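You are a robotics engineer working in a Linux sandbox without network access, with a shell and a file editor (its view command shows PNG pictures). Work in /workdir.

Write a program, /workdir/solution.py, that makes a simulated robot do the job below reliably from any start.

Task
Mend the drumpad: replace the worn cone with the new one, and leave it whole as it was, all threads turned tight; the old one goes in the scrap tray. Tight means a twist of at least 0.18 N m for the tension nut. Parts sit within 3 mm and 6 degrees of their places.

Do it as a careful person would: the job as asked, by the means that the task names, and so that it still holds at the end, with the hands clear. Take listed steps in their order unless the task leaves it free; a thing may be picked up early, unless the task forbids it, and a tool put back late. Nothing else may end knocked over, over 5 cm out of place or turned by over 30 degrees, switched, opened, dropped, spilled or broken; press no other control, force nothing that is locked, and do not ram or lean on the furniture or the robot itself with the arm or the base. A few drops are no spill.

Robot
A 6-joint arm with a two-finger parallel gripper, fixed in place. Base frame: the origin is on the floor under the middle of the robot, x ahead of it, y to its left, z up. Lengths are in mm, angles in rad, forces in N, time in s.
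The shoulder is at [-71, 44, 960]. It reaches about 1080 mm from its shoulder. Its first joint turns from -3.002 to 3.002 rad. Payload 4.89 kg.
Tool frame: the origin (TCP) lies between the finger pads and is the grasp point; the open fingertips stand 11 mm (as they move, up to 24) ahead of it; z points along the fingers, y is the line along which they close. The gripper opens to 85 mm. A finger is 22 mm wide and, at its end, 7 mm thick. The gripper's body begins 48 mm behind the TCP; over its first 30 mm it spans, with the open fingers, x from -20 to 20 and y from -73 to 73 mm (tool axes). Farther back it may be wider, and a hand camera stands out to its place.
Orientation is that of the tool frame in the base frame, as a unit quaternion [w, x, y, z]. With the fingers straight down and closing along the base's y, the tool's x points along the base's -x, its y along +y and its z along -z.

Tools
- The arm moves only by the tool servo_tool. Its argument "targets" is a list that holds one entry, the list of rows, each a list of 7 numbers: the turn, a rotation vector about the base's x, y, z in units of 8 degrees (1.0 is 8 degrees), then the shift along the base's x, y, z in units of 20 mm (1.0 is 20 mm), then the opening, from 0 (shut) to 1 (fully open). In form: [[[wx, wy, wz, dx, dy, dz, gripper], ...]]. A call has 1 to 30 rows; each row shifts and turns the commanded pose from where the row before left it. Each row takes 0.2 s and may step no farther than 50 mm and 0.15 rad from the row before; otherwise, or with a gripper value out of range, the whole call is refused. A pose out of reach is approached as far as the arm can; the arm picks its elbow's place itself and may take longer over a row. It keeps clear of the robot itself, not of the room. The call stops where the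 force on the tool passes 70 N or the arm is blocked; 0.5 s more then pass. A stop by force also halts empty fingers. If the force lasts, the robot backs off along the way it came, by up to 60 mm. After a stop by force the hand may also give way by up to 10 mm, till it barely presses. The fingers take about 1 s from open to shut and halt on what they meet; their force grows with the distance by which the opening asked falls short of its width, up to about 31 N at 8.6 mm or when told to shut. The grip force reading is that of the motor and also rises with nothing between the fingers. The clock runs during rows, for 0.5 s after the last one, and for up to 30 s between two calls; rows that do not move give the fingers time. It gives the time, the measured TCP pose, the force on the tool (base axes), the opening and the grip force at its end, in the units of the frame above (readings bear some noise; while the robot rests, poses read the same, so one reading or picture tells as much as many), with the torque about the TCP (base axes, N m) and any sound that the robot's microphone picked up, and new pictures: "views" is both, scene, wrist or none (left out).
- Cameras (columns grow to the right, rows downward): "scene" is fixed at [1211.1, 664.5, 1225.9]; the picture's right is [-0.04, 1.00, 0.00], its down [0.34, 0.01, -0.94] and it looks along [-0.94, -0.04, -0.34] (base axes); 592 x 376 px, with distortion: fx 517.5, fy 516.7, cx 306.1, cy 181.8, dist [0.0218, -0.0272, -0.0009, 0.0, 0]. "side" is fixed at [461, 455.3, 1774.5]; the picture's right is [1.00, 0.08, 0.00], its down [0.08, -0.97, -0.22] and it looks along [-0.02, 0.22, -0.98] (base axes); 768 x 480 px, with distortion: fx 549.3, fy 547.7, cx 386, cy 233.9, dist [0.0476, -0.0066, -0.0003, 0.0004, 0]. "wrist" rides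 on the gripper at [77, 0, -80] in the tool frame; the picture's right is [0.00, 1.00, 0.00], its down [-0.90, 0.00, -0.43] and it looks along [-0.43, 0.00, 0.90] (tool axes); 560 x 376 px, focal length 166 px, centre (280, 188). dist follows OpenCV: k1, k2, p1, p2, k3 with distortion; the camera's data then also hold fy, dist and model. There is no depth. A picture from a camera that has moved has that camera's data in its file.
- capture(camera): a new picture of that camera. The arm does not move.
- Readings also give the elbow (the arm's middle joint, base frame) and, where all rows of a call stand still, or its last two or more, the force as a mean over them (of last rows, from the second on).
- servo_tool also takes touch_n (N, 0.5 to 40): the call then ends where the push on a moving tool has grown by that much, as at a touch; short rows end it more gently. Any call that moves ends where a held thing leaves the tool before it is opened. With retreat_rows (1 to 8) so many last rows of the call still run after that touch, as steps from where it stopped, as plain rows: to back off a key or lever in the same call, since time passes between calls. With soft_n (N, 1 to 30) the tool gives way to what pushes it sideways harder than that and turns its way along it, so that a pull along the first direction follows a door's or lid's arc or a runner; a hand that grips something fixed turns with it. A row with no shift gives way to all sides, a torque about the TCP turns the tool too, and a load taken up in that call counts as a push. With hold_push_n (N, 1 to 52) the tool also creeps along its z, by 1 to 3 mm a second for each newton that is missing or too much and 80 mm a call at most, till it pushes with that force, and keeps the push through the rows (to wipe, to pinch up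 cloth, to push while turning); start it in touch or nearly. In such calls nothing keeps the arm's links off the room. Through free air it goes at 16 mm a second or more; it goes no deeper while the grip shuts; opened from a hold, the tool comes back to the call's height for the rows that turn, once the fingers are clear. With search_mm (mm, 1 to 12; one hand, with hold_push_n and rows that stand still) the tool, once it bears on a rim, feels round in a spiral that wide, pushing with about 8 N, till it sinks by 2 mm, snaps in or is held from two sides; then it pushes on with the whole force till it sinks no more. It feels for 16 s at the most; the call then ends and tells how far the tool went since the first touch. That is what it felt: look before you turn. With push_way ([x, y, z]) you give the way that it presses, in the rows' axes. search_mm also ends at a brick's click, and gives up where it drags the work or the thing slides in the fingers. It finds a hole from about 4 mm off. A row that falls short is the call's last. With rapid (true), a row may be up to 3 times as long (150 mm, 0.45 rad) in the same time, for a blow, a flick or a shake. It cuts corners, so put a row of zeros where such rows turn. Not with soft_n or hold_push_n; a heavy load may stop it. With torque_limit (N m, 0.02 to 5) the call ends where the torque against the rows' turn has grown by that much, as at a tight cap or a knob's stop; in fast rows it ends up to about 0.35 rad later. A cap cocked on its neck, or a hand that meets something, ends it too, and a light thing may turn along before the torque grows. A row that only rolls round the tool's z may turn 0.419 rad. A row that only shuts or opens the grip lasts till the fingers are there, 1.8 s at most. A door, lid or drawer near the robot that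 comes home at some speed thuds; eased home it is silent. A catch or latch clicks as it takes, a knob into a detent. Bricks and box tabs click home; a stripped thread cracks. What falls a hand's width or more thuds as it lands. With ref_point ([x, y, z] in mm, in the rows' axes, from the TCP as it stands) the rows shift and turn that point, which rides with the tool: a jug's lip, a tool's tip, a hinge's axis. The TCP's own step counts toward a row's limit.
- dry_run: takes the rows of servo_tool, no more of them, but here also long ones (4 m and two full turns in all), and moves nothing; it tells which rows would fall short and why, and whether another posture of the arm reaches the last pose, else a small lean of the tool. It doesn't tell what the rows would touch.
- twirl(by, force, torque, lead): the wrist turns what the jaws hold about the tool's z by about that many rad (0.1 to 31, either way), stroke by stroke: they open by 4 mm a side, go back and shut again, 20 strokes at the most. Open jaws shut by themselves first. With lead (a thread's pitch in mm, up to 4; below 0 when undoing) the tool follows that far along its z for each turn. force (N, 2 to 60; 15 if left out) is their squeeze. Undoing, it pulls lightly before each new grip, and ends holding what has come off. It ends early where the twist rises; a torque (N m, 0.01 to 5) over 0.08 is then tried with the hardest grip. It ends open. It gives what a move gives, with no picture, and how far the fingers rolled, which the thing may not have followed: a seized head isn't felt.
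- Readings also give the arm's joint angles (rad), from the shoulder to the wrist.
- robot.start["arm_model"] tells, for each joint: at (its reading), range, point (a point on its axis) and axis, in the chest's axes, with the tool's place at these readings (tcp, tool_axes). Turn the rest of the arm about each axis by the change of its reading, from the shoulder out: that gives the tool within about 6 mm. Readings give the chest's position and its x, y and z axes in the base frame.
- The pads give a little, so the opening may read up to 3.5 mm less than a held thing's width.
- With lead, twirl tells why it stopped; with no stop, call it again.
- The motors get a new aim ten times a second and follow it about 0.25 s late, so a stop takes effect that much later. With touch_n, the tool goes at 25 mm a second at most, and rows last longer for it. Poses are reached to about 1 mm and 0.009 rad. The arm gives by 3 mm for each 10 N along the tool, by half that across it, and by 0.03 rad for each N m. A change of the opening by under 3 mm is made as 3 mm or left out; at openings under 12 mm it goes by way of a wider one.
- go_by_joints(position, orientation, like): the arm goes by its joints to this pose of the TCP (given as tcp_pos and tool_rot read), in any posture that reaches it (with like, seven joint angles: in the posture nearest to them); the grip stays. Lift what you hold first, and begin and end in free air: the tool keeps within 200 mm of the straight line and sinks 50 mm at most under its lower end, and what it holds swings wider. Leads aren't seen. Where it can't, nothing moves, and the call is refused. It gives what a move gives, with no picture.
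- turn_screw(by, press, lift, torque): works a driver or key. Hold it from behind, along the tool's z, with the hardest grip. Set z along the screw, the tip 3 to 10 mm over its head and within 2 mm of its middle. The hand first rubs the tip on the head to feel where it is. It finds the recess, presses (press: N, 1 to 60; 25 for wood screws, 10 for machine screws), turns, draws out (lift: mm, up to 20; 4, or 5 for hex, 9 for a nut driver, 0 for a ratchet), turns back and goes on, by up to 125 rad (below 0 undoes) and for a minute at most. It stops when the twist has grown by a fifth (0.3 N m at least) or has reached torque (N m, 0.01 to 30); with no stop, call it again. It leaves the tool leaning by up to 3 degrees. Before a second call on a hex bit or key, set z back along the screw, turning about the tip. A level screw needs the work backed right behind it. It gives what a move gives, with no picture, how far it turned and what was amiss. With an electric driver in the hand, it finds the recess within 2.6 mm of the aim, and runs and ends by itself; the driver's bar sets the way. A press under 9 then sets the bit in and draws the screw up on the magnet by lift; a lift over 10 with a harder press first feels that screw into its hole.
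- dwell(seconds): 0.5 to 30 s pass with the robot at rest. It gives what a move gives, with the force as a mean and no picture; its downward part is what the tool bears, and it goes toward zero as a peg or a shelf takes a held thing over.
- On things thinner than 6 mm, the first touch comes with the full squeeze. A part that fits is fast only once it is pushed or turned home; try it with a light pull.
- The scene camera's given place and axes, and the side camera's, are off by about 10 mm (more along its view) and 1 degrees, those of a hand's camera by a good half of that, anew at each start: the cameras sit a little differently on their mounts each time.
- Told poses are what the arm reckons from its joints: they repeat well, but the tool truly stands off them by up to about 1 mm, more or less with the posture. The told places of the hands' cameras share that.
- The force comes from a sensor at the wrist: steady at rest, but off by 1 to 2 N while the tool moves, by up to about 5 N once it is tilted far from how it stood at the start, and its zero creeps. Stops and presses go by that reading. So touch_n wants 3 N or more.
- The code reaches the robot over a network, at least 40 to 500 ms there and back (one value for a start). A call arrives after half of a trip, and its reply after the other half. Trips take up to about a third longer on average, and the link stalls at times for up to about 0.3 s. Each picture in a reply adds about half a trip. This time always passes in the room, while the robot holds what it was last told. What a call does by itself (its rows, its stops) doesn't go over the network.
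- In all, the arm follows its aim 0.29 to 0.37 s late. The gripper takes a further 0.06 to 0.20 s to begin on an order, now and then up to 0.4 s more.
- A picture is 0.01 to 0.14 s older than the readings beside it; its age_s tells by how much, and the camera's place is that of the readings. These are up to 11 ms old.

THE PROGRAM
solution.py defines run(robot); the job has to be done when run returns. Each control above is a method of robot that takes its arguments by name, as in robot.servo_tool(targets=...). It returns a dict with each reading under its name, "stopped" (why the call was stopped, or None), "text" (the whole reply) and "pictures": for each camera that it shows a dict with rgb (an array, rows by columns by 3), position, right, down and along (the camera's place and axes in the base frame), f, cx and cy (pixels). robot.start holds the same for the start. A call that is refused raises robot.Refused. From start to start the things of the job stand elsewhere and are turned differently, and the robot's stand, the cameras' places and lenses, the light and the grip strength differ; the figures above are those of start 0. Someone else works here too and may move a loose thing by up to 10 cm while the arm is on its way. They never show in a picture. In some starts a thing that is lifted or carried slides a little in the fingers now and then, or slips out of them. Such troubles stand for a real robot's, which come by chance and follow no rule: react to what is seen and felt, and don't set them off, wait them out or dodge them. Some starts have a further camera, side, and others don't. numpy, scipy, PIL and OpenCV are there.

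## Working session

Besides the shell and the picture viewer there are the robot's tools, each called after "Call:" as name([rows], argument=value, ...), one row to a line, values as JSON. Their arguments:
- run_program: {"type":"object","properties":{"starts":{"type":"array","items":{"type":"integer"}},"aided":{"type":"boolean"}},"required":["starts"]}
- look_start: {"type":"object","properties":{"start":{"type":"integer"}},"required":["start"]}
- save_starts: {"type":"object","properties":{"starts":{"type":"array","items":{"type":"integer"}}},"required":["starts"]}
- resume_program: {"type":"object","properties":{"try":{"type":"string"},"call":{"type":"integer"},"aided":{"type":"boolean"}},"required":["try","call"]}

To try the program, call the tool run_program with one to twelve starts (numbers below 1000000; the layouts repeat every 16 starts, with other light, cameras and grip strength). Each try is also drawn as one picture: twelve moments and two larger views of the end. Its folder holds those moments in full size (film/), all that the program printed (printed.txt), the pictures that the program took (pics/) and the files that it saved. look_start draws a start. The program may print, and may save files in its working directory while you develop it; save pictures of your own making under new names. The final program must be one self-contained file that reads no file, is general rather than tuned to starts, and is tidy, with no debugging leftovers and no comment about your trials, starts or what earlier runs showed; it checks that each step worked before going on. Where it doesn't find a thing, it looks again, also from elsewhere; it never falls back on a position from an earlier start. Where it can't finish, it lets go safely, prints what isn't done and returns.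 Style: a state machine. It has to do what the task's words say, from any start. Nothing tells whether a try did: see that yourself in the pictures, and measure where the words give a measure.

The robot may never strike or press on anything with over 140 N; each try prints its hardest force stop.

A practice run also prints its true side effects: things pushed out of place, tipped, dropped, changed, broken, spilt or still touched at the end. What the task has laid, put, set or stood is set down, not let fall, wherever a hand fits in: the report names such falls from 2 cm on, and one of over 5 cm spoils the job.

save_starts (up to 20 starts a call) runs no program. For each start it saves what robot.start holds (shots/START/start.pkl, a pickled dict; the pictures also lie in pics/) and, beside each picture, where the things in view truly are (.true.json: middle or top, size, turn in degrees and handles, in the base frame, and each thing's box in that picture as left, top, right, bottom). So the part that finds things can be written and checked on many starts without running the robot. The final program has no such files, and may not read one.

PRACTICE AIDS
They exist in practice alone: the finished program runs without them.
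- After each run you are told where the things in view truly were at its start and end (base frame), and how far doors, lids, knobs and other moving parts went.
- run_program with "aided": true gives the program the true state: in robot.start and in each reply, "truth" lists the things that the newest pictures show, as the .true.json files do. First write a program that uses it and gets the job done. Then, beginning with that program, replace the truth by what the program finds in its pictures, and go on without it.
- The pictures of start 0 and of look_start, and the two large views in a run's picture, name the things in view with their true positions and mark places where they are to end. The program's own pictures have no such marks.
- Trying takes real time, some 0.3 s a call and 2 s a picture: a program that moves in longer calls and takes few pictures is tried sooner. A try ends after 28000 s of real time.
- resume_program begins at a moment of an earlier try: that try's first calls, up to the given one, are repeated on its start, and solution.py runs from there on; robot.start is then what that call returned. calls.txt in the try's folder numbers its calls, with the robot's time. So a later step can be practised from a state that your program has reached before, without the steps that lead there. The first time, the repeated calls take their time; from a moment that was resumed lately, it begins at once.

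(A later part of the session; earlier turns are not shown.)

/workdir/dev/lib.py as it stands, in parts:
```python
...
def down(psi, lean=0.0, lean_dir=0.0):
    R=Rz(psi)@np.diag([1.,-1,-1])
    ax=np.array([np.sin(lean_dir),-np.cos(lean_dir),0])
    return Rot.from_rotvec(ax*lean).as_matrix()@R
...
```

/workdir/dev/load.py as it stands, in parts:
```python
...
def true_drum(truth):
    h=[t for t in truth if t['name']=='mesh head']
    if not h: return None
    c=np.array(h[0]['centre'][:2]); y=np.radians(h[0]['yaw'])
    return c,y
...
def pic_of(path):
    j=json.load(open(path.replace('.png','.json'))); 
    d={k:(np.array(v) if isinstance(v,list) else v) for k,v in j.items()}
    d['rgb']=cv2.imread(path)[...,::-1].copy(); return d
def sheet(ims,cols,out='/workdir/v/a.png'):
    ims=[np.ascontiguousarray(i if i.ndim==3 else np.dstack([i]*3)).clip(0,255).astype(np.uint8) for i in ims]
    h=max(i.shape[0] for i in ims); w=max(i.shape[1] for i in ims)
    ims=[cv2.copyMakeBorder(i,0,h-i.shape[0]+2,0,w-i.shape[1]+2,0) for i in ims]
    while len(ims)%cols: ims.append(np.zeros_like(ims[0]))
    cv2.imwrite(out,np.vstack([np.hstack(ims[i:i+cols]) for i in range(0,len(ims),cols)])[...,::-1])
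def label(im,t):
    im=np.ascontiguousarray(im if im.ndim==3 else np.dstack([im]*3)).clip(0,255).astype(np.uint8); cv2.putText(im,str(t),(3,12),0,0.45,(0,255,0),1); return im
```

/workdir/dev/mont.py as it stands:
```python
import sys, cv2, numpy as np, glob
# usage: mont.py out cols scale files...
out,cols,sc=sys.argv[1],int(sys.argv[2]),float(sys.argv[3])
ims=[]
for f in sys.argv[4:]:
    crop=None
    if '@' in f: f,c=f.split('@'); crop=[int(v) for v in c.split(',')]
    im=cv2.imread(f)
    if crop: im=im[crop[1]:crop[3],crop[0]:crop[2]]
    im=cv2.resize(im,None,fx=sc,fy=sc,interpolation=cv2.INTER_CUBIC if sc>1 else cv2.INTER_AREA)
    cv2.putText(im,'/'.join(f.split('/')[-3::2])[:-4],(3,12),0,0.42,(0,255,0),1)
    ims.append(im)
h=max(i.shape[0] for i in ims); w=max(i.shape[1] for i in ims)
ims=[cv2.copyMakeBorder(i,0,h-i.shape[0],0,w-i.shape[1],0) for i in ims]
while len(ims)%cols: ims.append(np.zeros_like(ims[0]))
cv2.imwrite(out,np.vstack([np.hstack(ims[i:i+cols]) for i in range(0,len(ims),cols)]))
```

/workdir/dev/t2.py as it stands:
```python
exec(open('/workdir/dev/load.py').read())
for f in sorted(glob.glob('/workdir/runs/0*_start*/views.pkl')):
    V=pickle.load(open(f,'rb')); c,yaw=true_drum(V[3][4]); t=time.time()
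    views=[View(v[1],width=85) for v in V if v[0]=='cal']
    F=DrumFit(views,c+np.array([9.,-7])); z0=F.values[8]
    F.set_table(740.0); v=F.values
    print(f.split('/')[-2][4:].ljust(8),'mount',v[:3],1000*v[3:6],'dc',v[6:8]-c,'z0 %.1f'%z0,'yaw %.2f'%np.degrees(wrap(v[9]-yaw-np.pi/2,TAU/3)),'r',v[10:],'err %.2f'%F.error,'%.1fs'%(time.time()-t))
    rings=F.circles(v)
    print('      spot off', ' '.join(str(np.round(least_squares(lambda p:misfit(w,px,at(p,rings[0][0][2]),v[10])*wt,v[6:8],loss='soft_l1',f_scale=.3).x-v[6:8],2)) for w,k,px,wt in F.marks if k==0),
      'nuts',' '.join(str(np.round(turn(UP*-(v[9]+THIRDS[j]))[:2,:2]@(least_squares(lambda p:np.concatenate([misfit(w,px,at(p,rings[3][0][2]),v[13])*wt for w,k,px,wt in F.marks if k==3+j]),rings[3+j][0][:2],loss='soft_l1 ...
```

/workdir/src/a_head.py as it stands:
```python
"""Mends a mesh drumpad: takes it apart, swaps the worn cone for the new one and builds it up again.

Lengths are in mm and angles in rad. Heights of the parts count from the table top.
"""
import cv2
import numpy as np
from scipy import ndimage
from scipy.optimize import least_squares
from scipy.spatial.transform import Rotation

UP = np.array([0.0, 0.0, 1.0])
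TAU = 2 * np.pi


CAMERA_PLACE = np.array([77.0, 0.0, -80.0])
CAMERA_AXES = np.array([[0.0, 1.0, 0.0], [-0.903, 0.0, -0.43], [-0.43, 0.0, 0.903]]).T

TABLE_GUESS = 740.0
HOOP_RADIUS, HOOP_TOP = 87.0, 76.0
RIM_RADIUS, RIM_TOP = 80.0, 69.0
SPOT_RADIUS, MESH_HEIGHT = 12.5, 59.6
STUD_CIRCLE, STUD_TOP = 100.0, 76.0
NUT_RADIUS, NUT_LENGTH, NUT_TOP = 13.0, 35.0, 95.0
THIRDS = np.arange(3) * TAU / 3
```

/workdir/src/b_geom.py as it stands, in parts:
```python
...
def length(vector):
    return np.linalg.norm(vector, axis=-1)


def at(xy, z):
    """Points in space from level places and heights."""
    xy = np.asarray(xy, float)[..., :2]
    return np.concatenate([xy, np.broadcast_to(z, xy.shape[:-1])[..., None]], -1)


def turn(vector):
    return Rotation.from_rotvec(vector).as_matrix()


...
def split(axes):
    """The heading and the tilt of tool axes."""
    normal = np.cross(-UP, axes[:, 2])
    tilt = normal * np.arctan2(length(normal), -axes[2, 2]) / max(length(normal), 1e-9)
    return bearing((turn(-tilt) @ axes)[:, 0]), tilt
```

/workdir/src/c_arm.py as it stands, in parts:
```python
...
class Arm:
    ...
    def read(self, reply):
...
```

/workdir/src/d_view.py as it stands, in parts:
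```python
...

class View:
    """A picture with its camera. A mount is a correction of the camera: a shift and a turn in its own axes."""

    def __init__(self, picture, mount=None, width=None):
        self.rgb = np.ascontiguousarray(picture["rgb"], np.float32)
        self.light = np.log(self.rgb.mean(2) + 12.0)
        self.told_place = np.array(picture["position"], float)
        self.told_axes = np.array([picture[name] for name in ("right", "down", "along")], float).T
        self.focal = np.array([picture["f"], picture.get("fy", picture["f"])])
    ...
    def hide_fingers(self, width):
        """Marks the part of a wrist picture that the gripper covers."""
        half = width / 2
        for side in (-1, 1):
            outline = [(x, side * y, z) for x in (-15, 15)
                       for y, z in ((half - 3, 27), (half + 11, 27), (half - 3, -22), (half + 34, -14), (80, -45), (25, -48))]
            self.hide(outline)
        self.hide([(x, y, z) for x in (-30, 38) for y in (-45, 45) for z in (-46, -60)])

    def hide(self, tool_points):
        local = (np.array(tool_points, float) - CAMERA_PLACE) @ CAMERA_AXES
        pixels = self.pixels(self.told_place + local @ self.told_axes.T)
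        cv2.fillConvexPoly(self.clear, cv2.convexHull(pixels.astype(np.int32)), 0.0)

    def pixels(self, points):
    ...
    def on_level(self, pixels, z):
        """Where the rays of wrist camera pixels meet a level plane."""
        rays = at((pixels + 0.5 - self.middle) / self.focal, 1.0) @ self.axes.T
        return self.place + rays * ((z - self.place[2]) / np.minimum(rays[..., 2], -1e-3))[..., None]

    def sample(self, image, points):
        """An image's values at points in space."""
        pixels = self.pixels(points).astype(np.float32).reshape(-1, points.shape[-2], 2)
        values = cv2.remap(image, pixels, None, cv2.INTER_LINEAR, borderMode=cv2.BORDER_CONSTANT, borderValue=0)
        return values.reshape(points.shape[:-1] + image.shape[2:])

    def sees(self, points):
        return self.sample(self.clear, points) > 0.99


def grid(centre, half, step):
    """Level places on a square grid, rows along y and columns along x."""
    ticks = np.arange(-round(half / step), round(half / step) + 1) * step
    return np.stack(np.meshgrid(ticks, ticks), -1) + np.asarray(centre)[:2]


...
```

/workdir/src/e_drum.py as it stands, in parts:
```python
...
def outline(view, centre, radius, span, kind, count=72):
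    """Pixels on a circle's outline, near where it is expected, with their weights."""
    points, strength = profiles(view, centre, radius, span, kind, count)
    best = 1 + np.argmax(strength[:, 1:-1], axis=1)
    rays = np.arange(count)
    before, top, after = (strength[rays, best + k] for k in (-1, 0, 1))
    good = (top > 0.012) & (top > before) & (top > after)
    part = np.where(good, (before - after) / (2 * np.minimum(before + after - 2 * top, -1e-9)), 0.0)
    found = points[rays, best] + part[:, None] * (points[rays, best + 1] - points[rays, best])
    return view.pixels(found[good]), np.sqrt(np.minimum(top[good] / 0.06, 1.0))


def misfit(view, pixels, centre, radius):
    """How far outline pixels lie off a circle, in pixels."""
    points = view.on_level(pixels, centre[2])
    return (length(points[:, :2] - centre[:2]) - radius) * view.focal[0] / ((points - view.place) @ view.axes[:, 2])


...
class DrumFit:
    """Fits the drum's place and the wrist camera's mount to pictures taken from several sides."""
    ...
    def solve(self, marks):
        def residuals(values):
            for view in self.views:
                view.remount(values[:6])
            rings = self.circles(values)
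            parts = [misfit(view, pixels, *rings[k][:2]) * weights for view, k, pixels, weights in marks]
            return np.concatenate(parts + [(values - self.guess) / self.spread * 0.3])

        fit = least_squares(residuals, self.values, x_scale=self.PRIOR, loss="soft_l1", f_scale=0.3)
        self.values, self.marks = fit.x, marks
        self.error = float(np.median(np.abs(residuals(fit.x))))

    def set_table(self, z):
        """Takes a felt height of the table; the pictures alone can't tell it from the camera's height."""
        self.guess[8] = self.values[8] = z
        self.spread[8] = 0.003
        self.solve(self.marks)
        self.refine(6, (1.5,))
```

```bash
cd /workdir; python - <<'E'
s=open('src/e_drum.py').read()
s=s.replace('''    return view.pixels(found[good]), np.sqrt(np.minimum(top[good] / 0.06, 1.0))
''','''    return view.pixels(found[good]), np.sqrt(np.minimum(top[good] / 0.06, 1.0) / count)
''')
s=s.replace('''    """How far outline pixels lie off a circle, in pixels."""
    points = view.on_level(pixels, centre[2])
    return (length(points[:, :2] - centre[:2]) - radius) * view.focal[0] / ((points - view.place) @ view.axes[:, 2])
''','''    """How far outline pixels lie off a circle, in pixels, with strays toned down."""
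    points = view.on_level(pixels, centre[2])
    off = (length(points[:, :2] - centre[:2]) - radius) * view.focal[0] / ((points - view.place) @ view.axes[:, 2])
    return off / (1 + (off / 0.5) ** 2) ** 0.25
''')
s=s.replace("(values - self.guess) / self.spread * 0.3])","(values - self.guess) / self.spread * 0.1])")
s=s.replace('''        fit = least_squares(residuals, self.values, x_scale=self.PRIOR, loss="soft_l1", f_scale=0.3)
        self.values, self.marks = fit.x, marks
        self.error = float(np.median(np.abs(residuals(fit.x))))
''','''        self.values, self.marks = least_squares(residuals, self.values, x_scale=self.PRIOR).x, marks
        self.error = length(residuals(self.values)) / np.sqrt(len(marks))
''')
s=s.replace("SPOT_RADIUS, MESH","SPOT_RADIUS, MESH")
open('src/e_drum.py','w').write(s)
s=open('src/a_head.py').read()
s=s.replace("RIM_RADIUS, RIM_TOP = 80.0","RIM_RADIUS, RIM_TOP = 81.3").replace("SPOT_RADIUS, MESH_HEIGHT = 12.5","SPOT_RADIUS, MESH_HEIGHT = 13.0")
open('src/a_head.py','w').write(s)
s=open('dev/t2.py').read()
s=s.replace("if v[0]=='cal'","if v[0]!='standoff'").replace(",loss='soft_l1',f_scale=.3","")
open('dev/t2.py','w').write(s)
E
python dev/t2.py
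```

```text
start0   mount [ 1.65 -4.78  1.08] [ 2.35 15.93 -0.6 ] dc [0.21 0.12] z0 742.1 yaw -0.13 r [13.01 87.16 80.91 12.37] err 0.27 1.6s
      spot off [0.2  0.12] [ 0.08 -0.08] [0.16 0.28] [ 0.11 -0.03] [ 0.09 -0.07] [ 0.03 -0.01] nuts [ 0.03 -0.4 ] [0.14 0.2 ] [-0.15 -0.05]
start1   mount [-1.37  5.15  4.13] [-4.93  0.15  3.28] dc [ 0.42 -1.36] z0 740.2 yaw -0.07 r [13.03 87.24 81.24 12.45] err 0.25 1.4s
      spot off [ 0.19 -0.07] [-0.04 -0.1 ] [-0.08 -0.21] [ 0.15 -0.06] [ 0.03 -0.23] [-0.03 -0.19] nuts [0.19 0.06] [-0.11 -0.04] [-0.39  0.03]
start10  mount [ 0.53  2.76 14.04] [-5.95 -1.93 -3.04] dc [-1.29 -0.52] z0 752.2 yaw -0.36 r [12.99 86.92 81.62 13.06] err 0.28 1.5s
      spot off [0. 0.] [0. 0.] [ 0.34 -0.04] [ 0.03 -0.1 ] [0.29 0.06] [0. 0.] nuts [-0.44 -0.02] [0.2  0.07] [-0.03 -0.05]
start11  mount [ 1.56 -0.63  2.53] [-4.63 -3.48  5.51] dc [1.16 0.6 ] z0 740.9 yaw -0.13 r [13.01 87.11 81.34 12.57] err 0.28 1.3s
      spot off [-0.12  0.32] [-0.03 -0.07] [ 0.12 -0.28] [ 0.12 -0.1 ] [ 0.33 -0.17] [0.34 0.09] nuts [-0.37 -0.13] [ 0.28 -0.05] [-0.16  0.05]
start13  mount [-1.21  0.97 -7.75] [ 3.13 15.04 -4.6 ] dc [-0.54  0.37] z0 732.7 yaw 0.10 r [13.02 87.28 81.39 12.5 ] err 0.26 1.7s
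      spot off [ 0.   -0.35] [ 0.27 -0.37] [0.1  0.01] [ 0.21 -0.12] [ 0.23 -0.21] [0.06 0.04] nuts [-0.25  0.13] [ 0.19 -0.04] [-0.22 -0.02]
start2   mount [-0.35 -0.67  8.31] [ 5.02  0.28 -4.01] dc [0.24 0.39] z0 742.8 yaw -0.03 r [13.01 87.03 81.37 12.77] err 0.27 1.6s
      spot off [0.35 0.24] [ 0.17 -0.17] [0.1  0.07] [-0.04 -0.09] [ 0.25 -0.04] [-0.15 -0.01] nuts [-0.12  0.07] [0.07 0.07] [-0.08 -0.02]
start4   mount [2.35 1.24 0.96] [12.23 -4.6  -5.11] dc [-1.2  0.4] z0 740.7 yaw -0.12 r [12.99 86.99 81.5  12.57] err 0.27 1.4s
      spot off [0.1  0.36] [ 0.08 -0.02] [ 0.21 -0.08] [-0.04  0.09] [ 0.39 -0.02] [-0.12  0.16] nuts [-0.38 -0.12] [0.15 0.05] [-0.02 -0.01]
start6   mount [ 0.24 -1.42 -0.26] [9.22 5.81 2.1 ] dc [-1.27  1.16] z0 740.9 yaw -0.13 r [12.97 86.95 81.83 12.91] err 0.30 1.4s
      spot off [ 0.42 -0.08] [ 0.27 -0.18] [-0.02 -0.08] [-0.05 -0.06] [ 0.35 -0.14] [-0.49  0.53] nuts [-0.65 -0.1 ] [ 0.13 -0.1 ] [-0.05  0.09]
start7   mount [ 1.82 -4.19  1.26] [-4.32 -9.26 -3.73] dc [-1.53 -0.51] z0 743.0 yaw -0.22 r [12.98 86.87 81.61 12.62] err 0.29 1.4s
      spot off [0.04 0.02] [ 0.13 -0.04] [0.16 0.04] [-0.12  0.13] [ 0.4  -0.17] [-0.07  0.14] nuts [-0.41 -0.31] [0.17 0.  ] [-0.   0.1]
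start8   mount [ 3.72 -0.52 -5.8 ] [-7.24 -3.34  3.62] dc [-1.47  0.88] z0 733.6 yaw 0.08 r [13.   86.96 81.76 12.7 ] err 0.27 1.5s
      spot off [ 0.14 -0.07] [ 0.21 -0.18] [ 0.27 -0.09] [ 0.15 -0.33] [ 0.4  -0.14] [-0.2  -0.09] nuts [-0.62  0.18] [0.53 0.04] [-0.12 -0.03]
start9   mount [-1.62  1.94 -6.5 ] [ 6.76  4.45 -5.02] dc [-1.44  0.43] z0 733.3 yaw 0.01 r [13.04 87.24 81.24 12.63] err 0.25 1.4s
      spot off [0.42 0.21] [ 0.14 -0.  ] [0.25 0.08] [-0.   -0.07] [ 0.24 -0.03] [0.04 0.17] nuts [-0.26 -0.21] [0.09 0.1 ] [-0.05 -0.03]
start15  mount [-1.59  1.31 -3.11] [ 0.9  -5.59  2.68] dc [ 0.87 -0.31] z0 736.5 yaw -0.18 r [13.03 87.2  81.47 12.95] err 0.23 1.3s
      spot off [0.46 0.13] [-0.01  0.08] [ 0.06 -0.1 ] [ 0.02 -0.04] [ 0.19 -0.  ] [0.18 0.18] nuts [ 0.03 -0.03] [0.05 0.06] [-0.17 -0.06]
start3   mount [-1.68 -4.3   1.1 ] [ 6.24 -1.25  6.06] dc [0.82 0.03] z0 740.5 yaw -0.17 r [13.02 87.11 81.62 12.76] err 0.27 1.4s
      spot off [-0.02 -0.1 ] [ 0.19 -0.09] [0.04 0.03] [ 0.09 -0.25] [ 0.38 -0.09] [ 0.14 -0.03] nuts [-0.38 -0.05] [0.23 0.08] [-0.09 -0.02]
start5   mount [  5.86  -0.27 -13.69] [-7.06 -1.41  4.42] dc [-1.04  0.2 ] z0 732.0 yaw -0.05 r [13.02 87.08 81.45 12.78] err 0.27 1.4s
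      spot off [ 0.23 -0.18] [-0.02 -0.03] [ 0.4  -0.17] [0.06 0.15] [0.38 0.13] [-0.05  0.65] nuts [-0.51  0.17] [ 0.09 -0.  ] [ 0.07 -0.05]
```

```bash
cd /workdir; cat > dev/t3.py <<'E'
exec(open('/workdir/dev/load.py').read())
import os
fits={}
for f in sorted(glob.glob('/workdir/runs/0*_start*/views.pkl')):
    V=pickle.load(open(f,'rb')); c,yaw=true_drum(V[3][4])
    views=[View(v[1],width=85) for v in V if v[0]!='standoff']
    F=DrumFit(views,c+np.array([9.,-7])); F.set_table(740.0)
    fits[f]=(F.values,yaw)
pickle.dump(fits,open('/workdir/dev/fits.pkl','wb'))
E
python dev/t3.py; python - <<'E'
exec(open('/workdir/dev/load.py').read())
fits=pickle.load(open('/workdir/dev/fits.pkl','rb'))
ims=[]
for f,(val,yaw) in fits.items():
    if not any(f.endswith(f'start{i}/views.pkl') for i in (2,8,15,10)): continue
    V=pickle.load(open(f,'rb'))
    P=(grid((0,0),380,2.0)@turn(UP*yaw)[:2,:2].T+val[6:8])[::-1]
    for k in (0,1,2,4,6):
        v=View(V[k][1],val[:6],85)
        ims.append(label(v.sample(v.rgb,at(P,740.))*(0.3+0.7*v.sees(at(P,740.)))[...,None],f.split('/')[-2]+V[k][0]))
sheet(ims,5)
E
```

```text
(no output)
```

View /workdir/v/a.png

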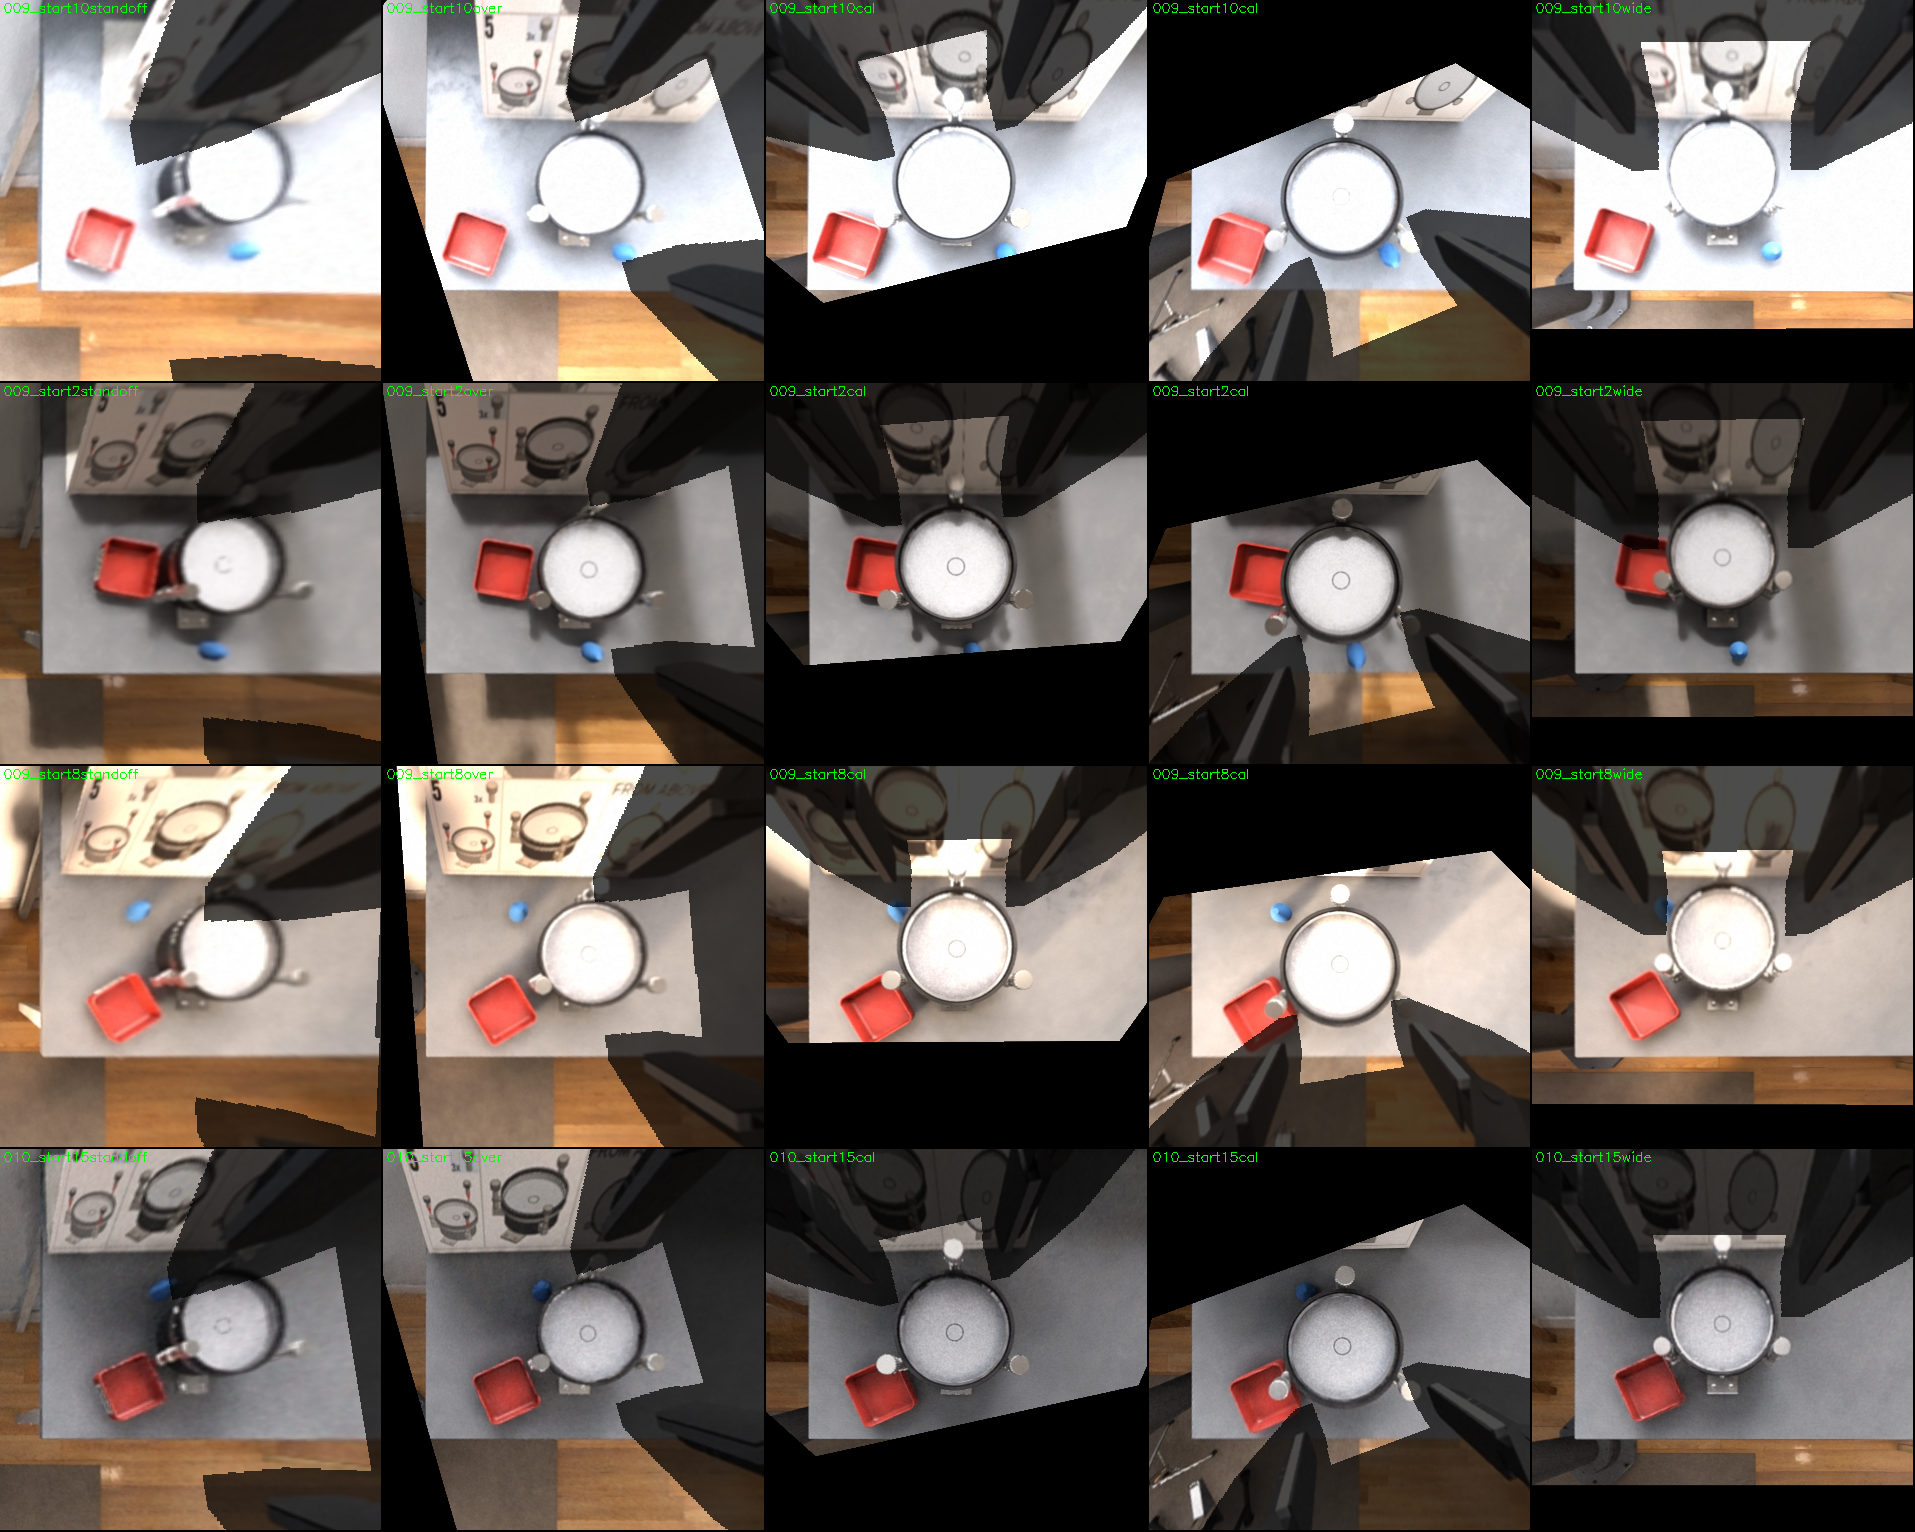

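```bash
cd /workdir; python - <<'E'
s=open('src/d_view.py').read()
a=s.index('        half = width / 2'); b=s.index('    def hide(self')
s=s[:a]+'''        half, tip = width / 2, fingertips(width)
        for side in (-1, 1):
            self.hide([(x, side * y, z) for x in (-13, 13) for y in (half - 2, half + 10) for z in (tip + 2, tip - 40)])
            self.hide([(x, side * y, z) for x in (-21, 21)
                       for y, z in ((half - 2, tip - 36), (half + 27, tip - 40), (half / 2 + 56, -62), (4, -62))])
        self.hide([(x, y, z) for x in (-30, 36) for y in (-35, 35) for z in (-58, -70)])

'''+s[b:]
s=s.replace('''class View:''','''def fingertips(width):
    """How far the fingertips stand ahead of the TCP."""
    return 23.5 - 12.5 * (width / 85.0) ** 2.2


class View:''')
open('src/d_view.py','w').write(s)
E
ls runs/004_start5/pics | grep wrist.png | tr '\n' ' '; ls runs/005_start5/pics | grep wrist.png | tr '\n' ' ';ls runs/006_start5/pics | grep wrist.png | tr '\n' ' '; ls runs/007_start5/pics | grep wrist.png | tr '\n' ' ';ls runs/008_start5/pics | grep wrist.png | tr '\n' ' '; python dev/mont.py v/a.png 5 0.7 runs/005_start5/pics/[12]*wrist.png runs/006_start5/pics/2*wrist.png runs/007_start5/pics/[12]*wrist.png
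```

```text
000_wrist.png 078_wrist.png 086_wrist.png 097_wrist.png 130_wrist.png 137_wrist.png 146_wrist.png 176_wrist.png 183_wrist.png 191_wrist.png 192_wrist.png 193_wrist.png 194_wrist.png 209_wrist.png 210_wrist.png 211_wrist.png 215_wrist.png 216_wrist.png 218_wrist.png 219_wrist.png 220_wrist.png 222_wrist.png 223_wrist.png 225_wrist.png 226_wrist.png 227_wrist.png 228_wrist.png 229_wrist.png 231_wrist.png 238_wrist.png 239_wrist.png 240_wrist.png 227_wrist.png 228_wrist.png 229_wrist.png 231_wrist.png 236_wrist.png 237_wrist.png 238_wrist.png 244_wrist.png 245_wrist.png 246_wrist.png 251_wrist.png 252_wrist.png 254_wrist.png 257_wrist.png 258_wrist.png 259_wrist.png 263_wrist.png 264_wrist.png 265_wrist.png 266_wrist.png 269_wrist.png 270_wrist.png 271_wrist.png 273_wrist.png 276_wrist.png 277_wrist.png 279_wrist.png 285_wrist.png 290_wrist.png 295_wrist.png 301_wrist.png 306_wrist.png 312_wrist.png 317_wrist.png 322_wrist.png 094_wrist.png 099_wrist.png 108_wrist.png 114_wrist.png 122_wrist.png 127_wrist.png 136_wrist.png 142_wrist.png 148_wrist.png 154_wrist.png 160_wrist.png 166_wrist.png 172_wrist.png 178_wrist.png 206_wrist.png 208_wrist.png 
```

View /workdir/v/a.png

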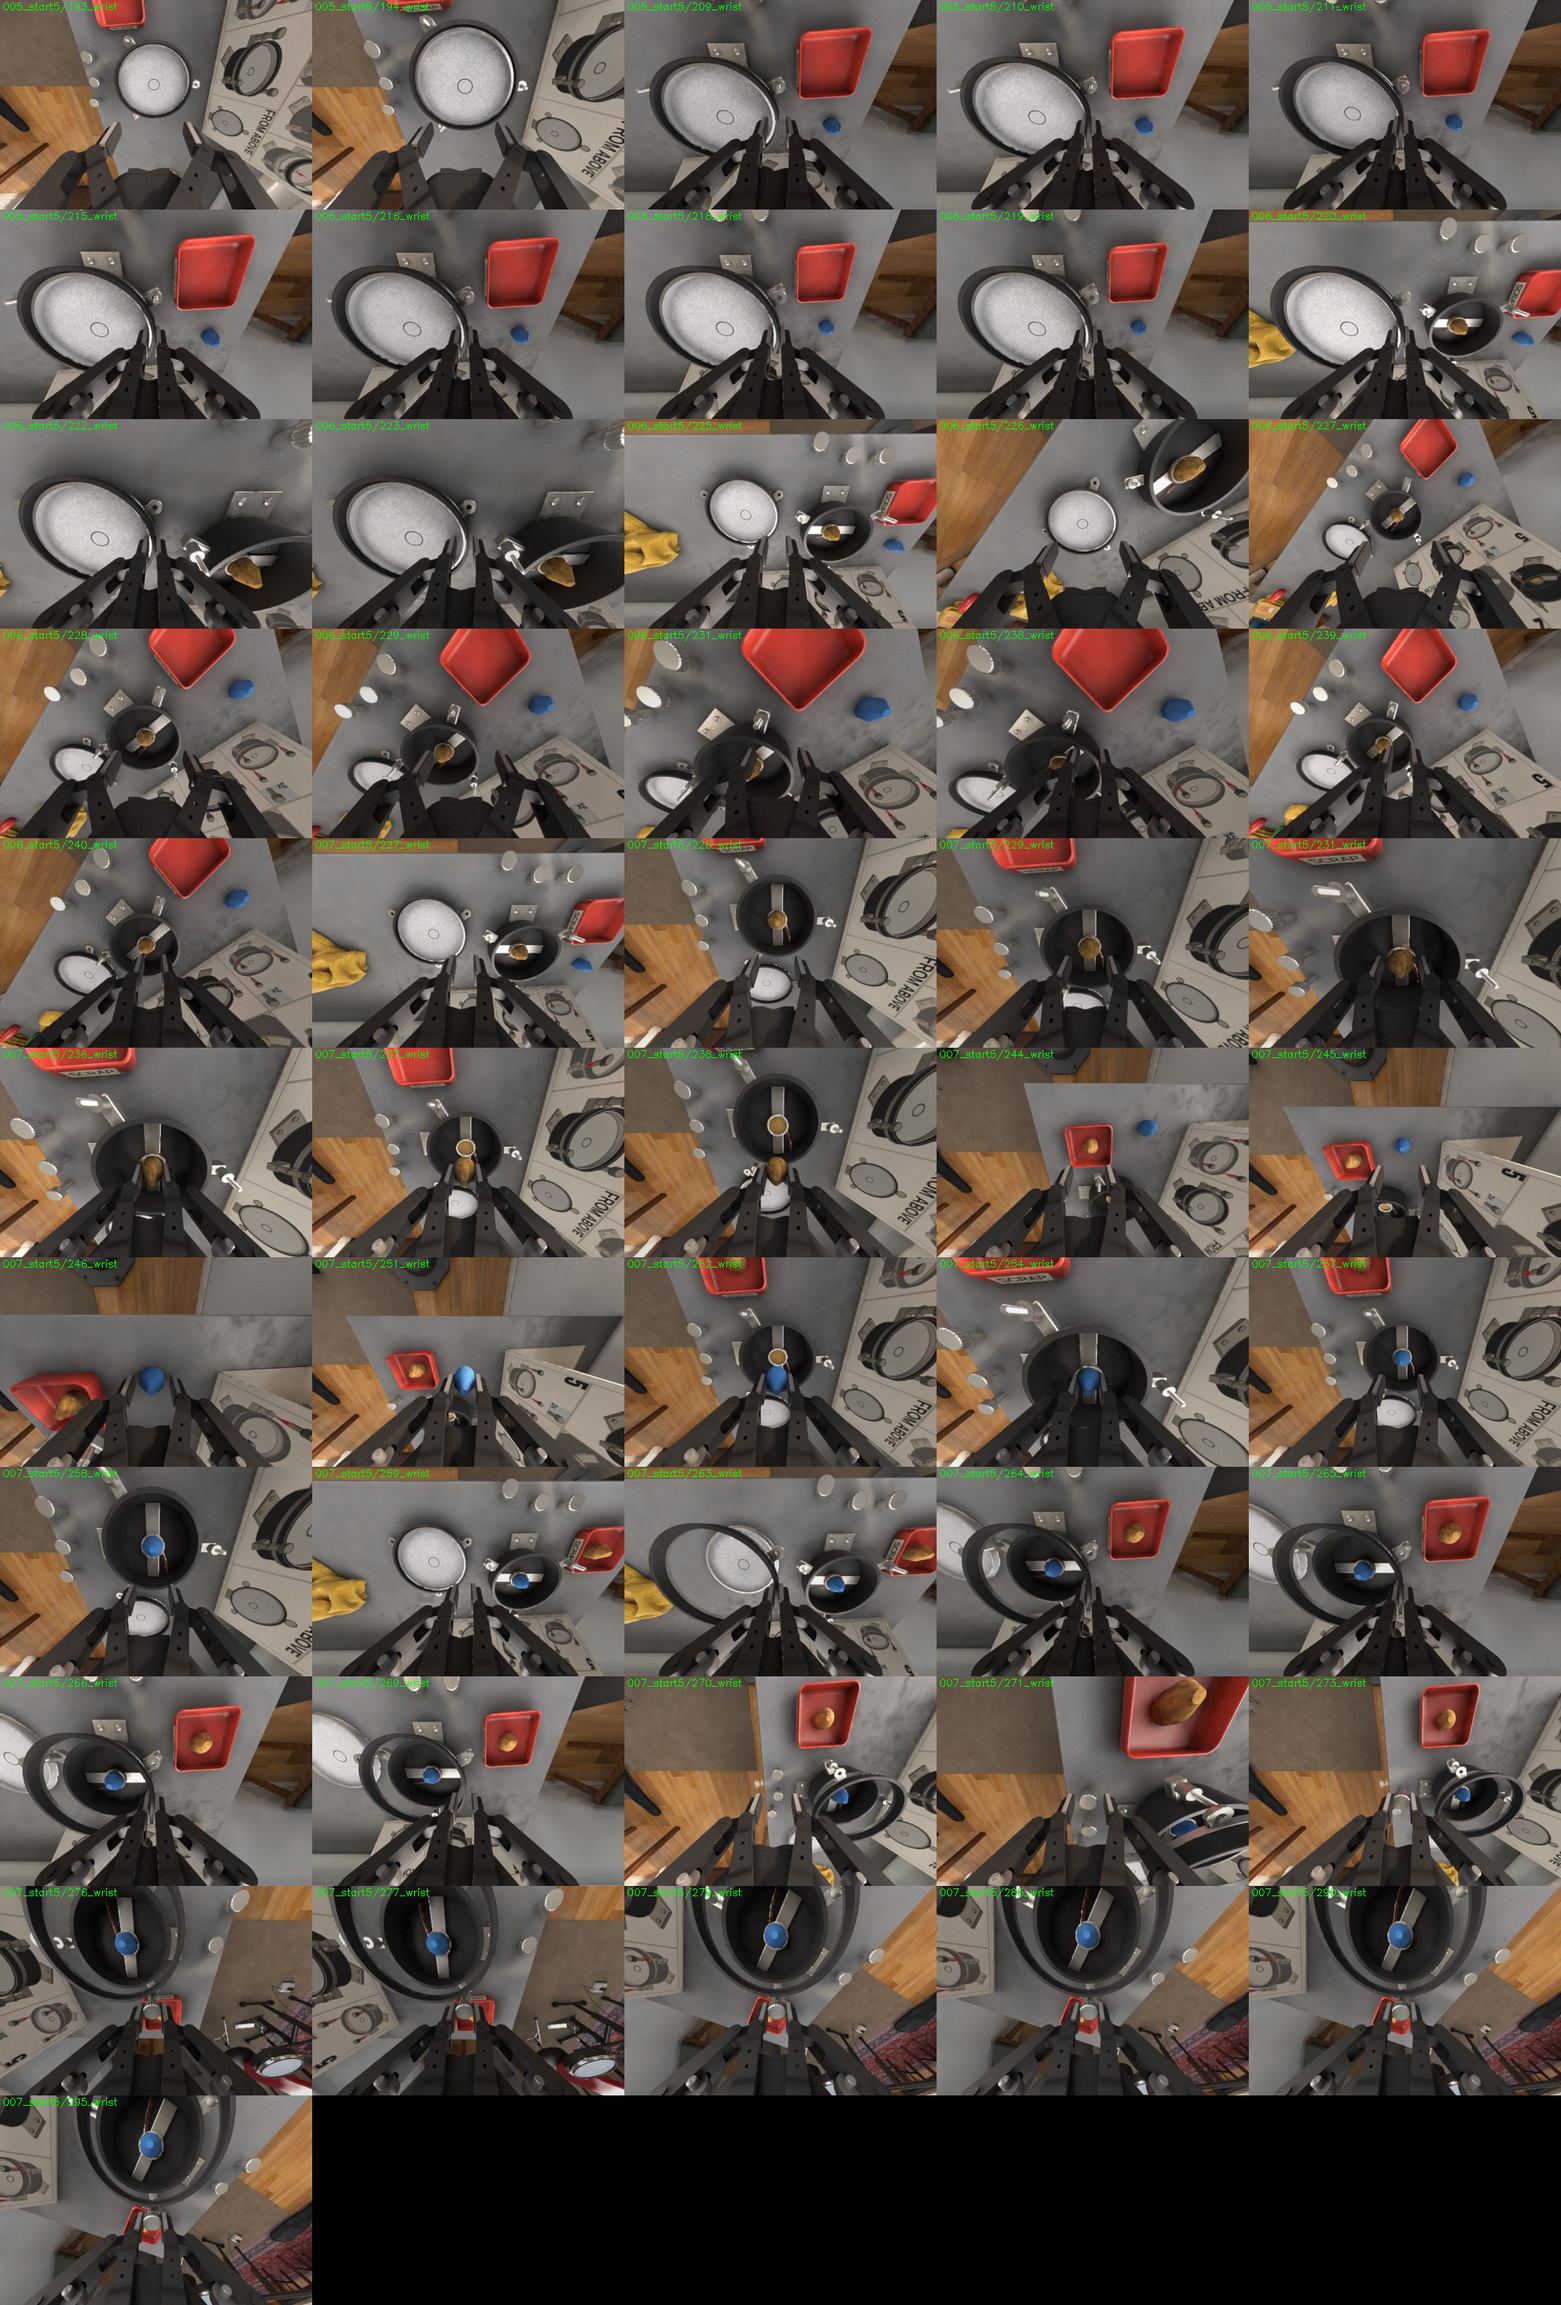

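```bash
cd /workdir; python - <<'E'
exec(open('/workdir/dev/load.py').read())
fits=pickle.load(open('/workdir/dev/fits.pkl','rb'))
m5=fits['/workdir/runs/010_start5/views.pkl'][0][:6]
ims=[]
def ov(v):
    im=v.rgb.copy()*1.4; e=cv2.morphologyEx(v.clear,cv2.MORPH_GRADIENT,np.ones((2,2)))>0; im[e]=(0,255,0); return im[150:]
for p,w in (('005_start5/pics/193',85),('005_start5/pics/215',9.6),('007_start5/pics/228',51),('007_start5/pics/276',26)):
    ims.append(ov(View(pic_of(f'runs/{p}_wrist.png'),m5,w)))
for i in (10,8):
    f=f'/workdir/runs/009_start{i}/views.pkl'; V=pickle.load(open(f,'rb')); ims.append(ov(View(V[3][1],fits[f][0][:6],85)))
sheet(ims,3)
E
```

```text
(no output)
```

View /workdir/v/a.png

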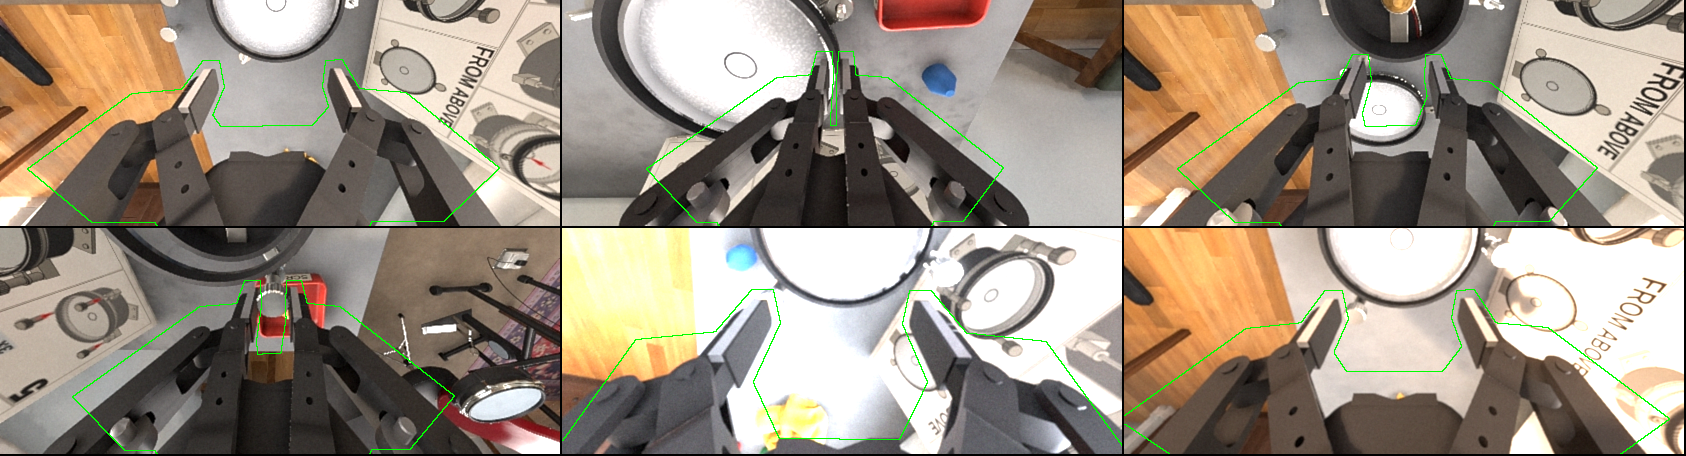

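```bash
cd /workdir; python - <<'E'
s=open('src/d_view.py').read()
a=s.index('        half, tip = width'); b=s.index('    def hide(self')
s=s[:a]+'''        half, tip = width / 2, fingertips(width)
        for side in (-1, 1):
            self.hide([(x, side * y, z) for x in (-12, 12) for y in (half - 1.5, half + 9) for z in (tip + 1, tip - 40)])
            self.hide([(x, side * y, z) for x in (-12, 20)
                       for y, z in ((half + 1, tip - 38), (half + 25, tip - 44), (half / 4 + 66, -90), (6, -90))])
        self.hide([(x, y, z) for x in (-25, 36) for y in (-40, 40) for z in (-70, -85)])

'''+s[b:]
open('src/d_view.py','w').write(s)
E
python - <<'E'
exec(open('/workdir/dev/load.py').read())
fits=pickle.load(open('/workdir/dev/fits.pkl','rb'))
m5=fits['/workdir/runs/010_start5/views.pkl'][0][:6]
ims=[]
def ov(v):
    im=v.rgb.copy()*1.4; e=cv2.morphologyEx(v.clear,cv2.MORPH_GRADIENT,np.ones((2,2)))>0; im[e]=(0,255,0); return im[150:]
for p,w in (('005_start5/pics/193',85),('005_start5/pics/215',9.6),('007_start5/pics/228',51),('007_start5/pics/276',26)):
    ims.append(ov(View(pic_of(f'runs/{p}_wrist.png'),m5,w)))
for i in (10,8):
    f=f'/workdir/runs/009_start{i}/views.pkl'; V=pickle.load(open(f,'rb')); ims.append(ov(View(V[3][1],fits[f][0][:6],85)))
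sheet(ims,3)
E
```

```text
(no output)
```

View /workdir/v/a.png

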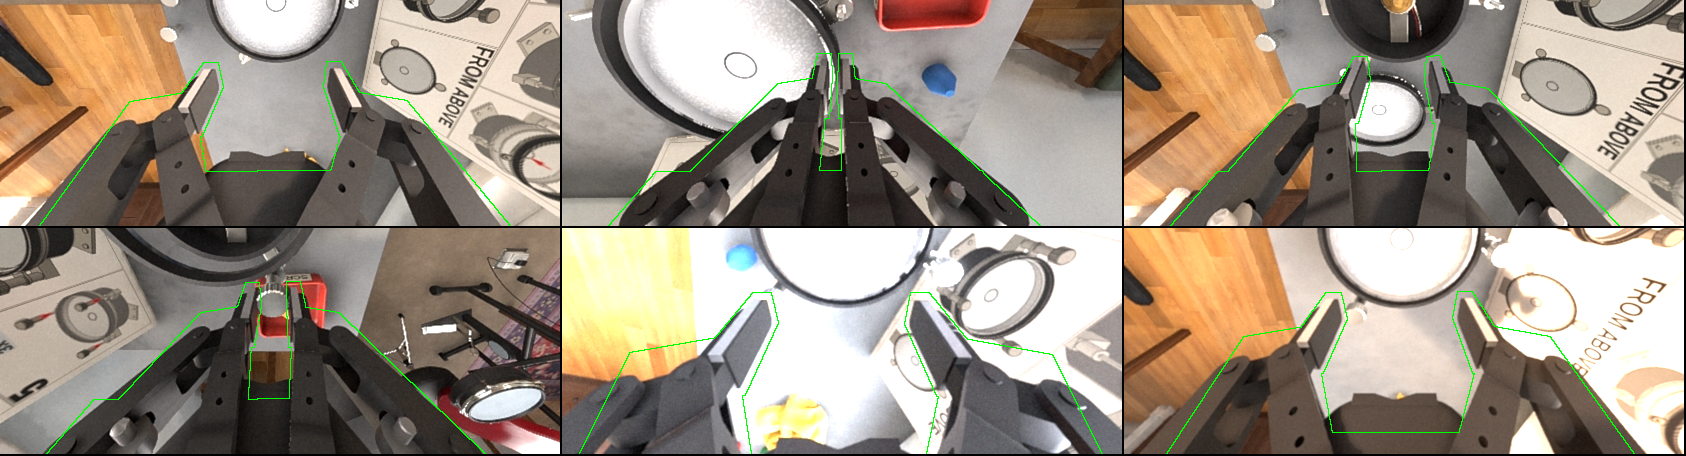

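```bash
cd /workdir; sed -i 's/for x in (-25, 36) for y in (-40, 40) for z in (-70, -85)/for x in (-12, 36) for y in (-40, 40) for z in (-57, -85)/; s/(half \/ 4 + 66, -90), (6, -90)/(half \/ 4 + 70, -95), (6, -95)/' src/d_view.py
python dev/mont.py v/a.png 4 3 runs/007_start5/pics/246_wrist.png@20,170,180,330 runs/007_start5/pics/246_wrist.png@200,150,360,310 runs/006_start5/pics/231_wrist.png@370,70,530,230 runs/006_start5/pics/231_wrist.png@10,10,170,170 runs/007_start5/pics/259_wrist.png@130,80,300,240 runs/006_start5/pics/222_wrist.png@220,100,380,260 runs/006_start5/pics/218_wrist.png@200,90,360,250 runs/007_start5/pics/238_wrist.png@200,100,360,260 runs/007_start5/pics/270_wrist.png@200,130,360,290 runs/007_start5/pics/271_wrist.png@200,150,360,310  runs/007_start5/pics/276_wrist.png@200,150,360,310 runs/005_start5/pics/194_wrist.png@70,20,230,180
```

```text
[ WARN:0@0.050] global loadsave.cpp:275 findDecoder imread_('runs/006_start5/pics/218_wrist.png'): can't open/read file: check file path/integrity
Traceback (most recent call last):
  File "/workdir/dev/mont.py", line 9, in <module>
    if crop: im=im[crop[1]:crop[3],crop[0]:crop[2]]
                ~~^^^^^^^^^^^^^^^^^^^^^^^^^^^^^^^^^
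TypeError: 'NoneType' object is not subscriptable
```

View /workdir/v/a.png

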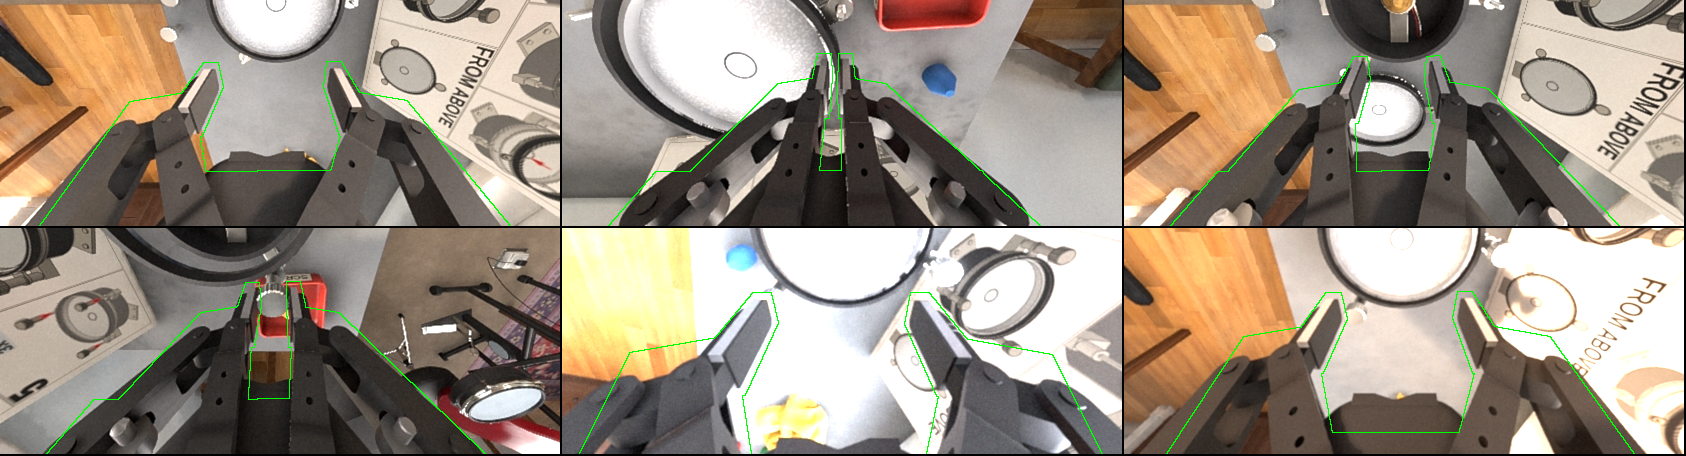

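```bash
cd /workdir; python dev/mont.py v/a.png 4 2.6 runs/007_start5/pics/246_wrist.png@20,170,180,330 runs/007_start5/pics/246_wrist.png@200,150,360,310 runs/006_start5/pics/231_wrist.png@370,70,530,230 runs/006_start5/pics/231_wrist.png@10,10,170,170 runs/007_start5/pics/259_wrist.png@130,80,300,240 runs/006_start5/pics/222_wrist.png@220,100,380,260 runs/005_start5/pics/218_wrist.png@200,90,360,250 runs/007_start5/pics/238_wrist.png@200,100,360,260 runs/007_start5/pics/270_wrist.png@200,130,360,290 runs/007_start5/pics/271_wrist.png@200,150,360,310  runs/007_start5/pics/276_wrist.png@200,150,360,310 runs/005_start5/pics/194_wrist.png@70,20,230,180
```

```text
(no output)
```

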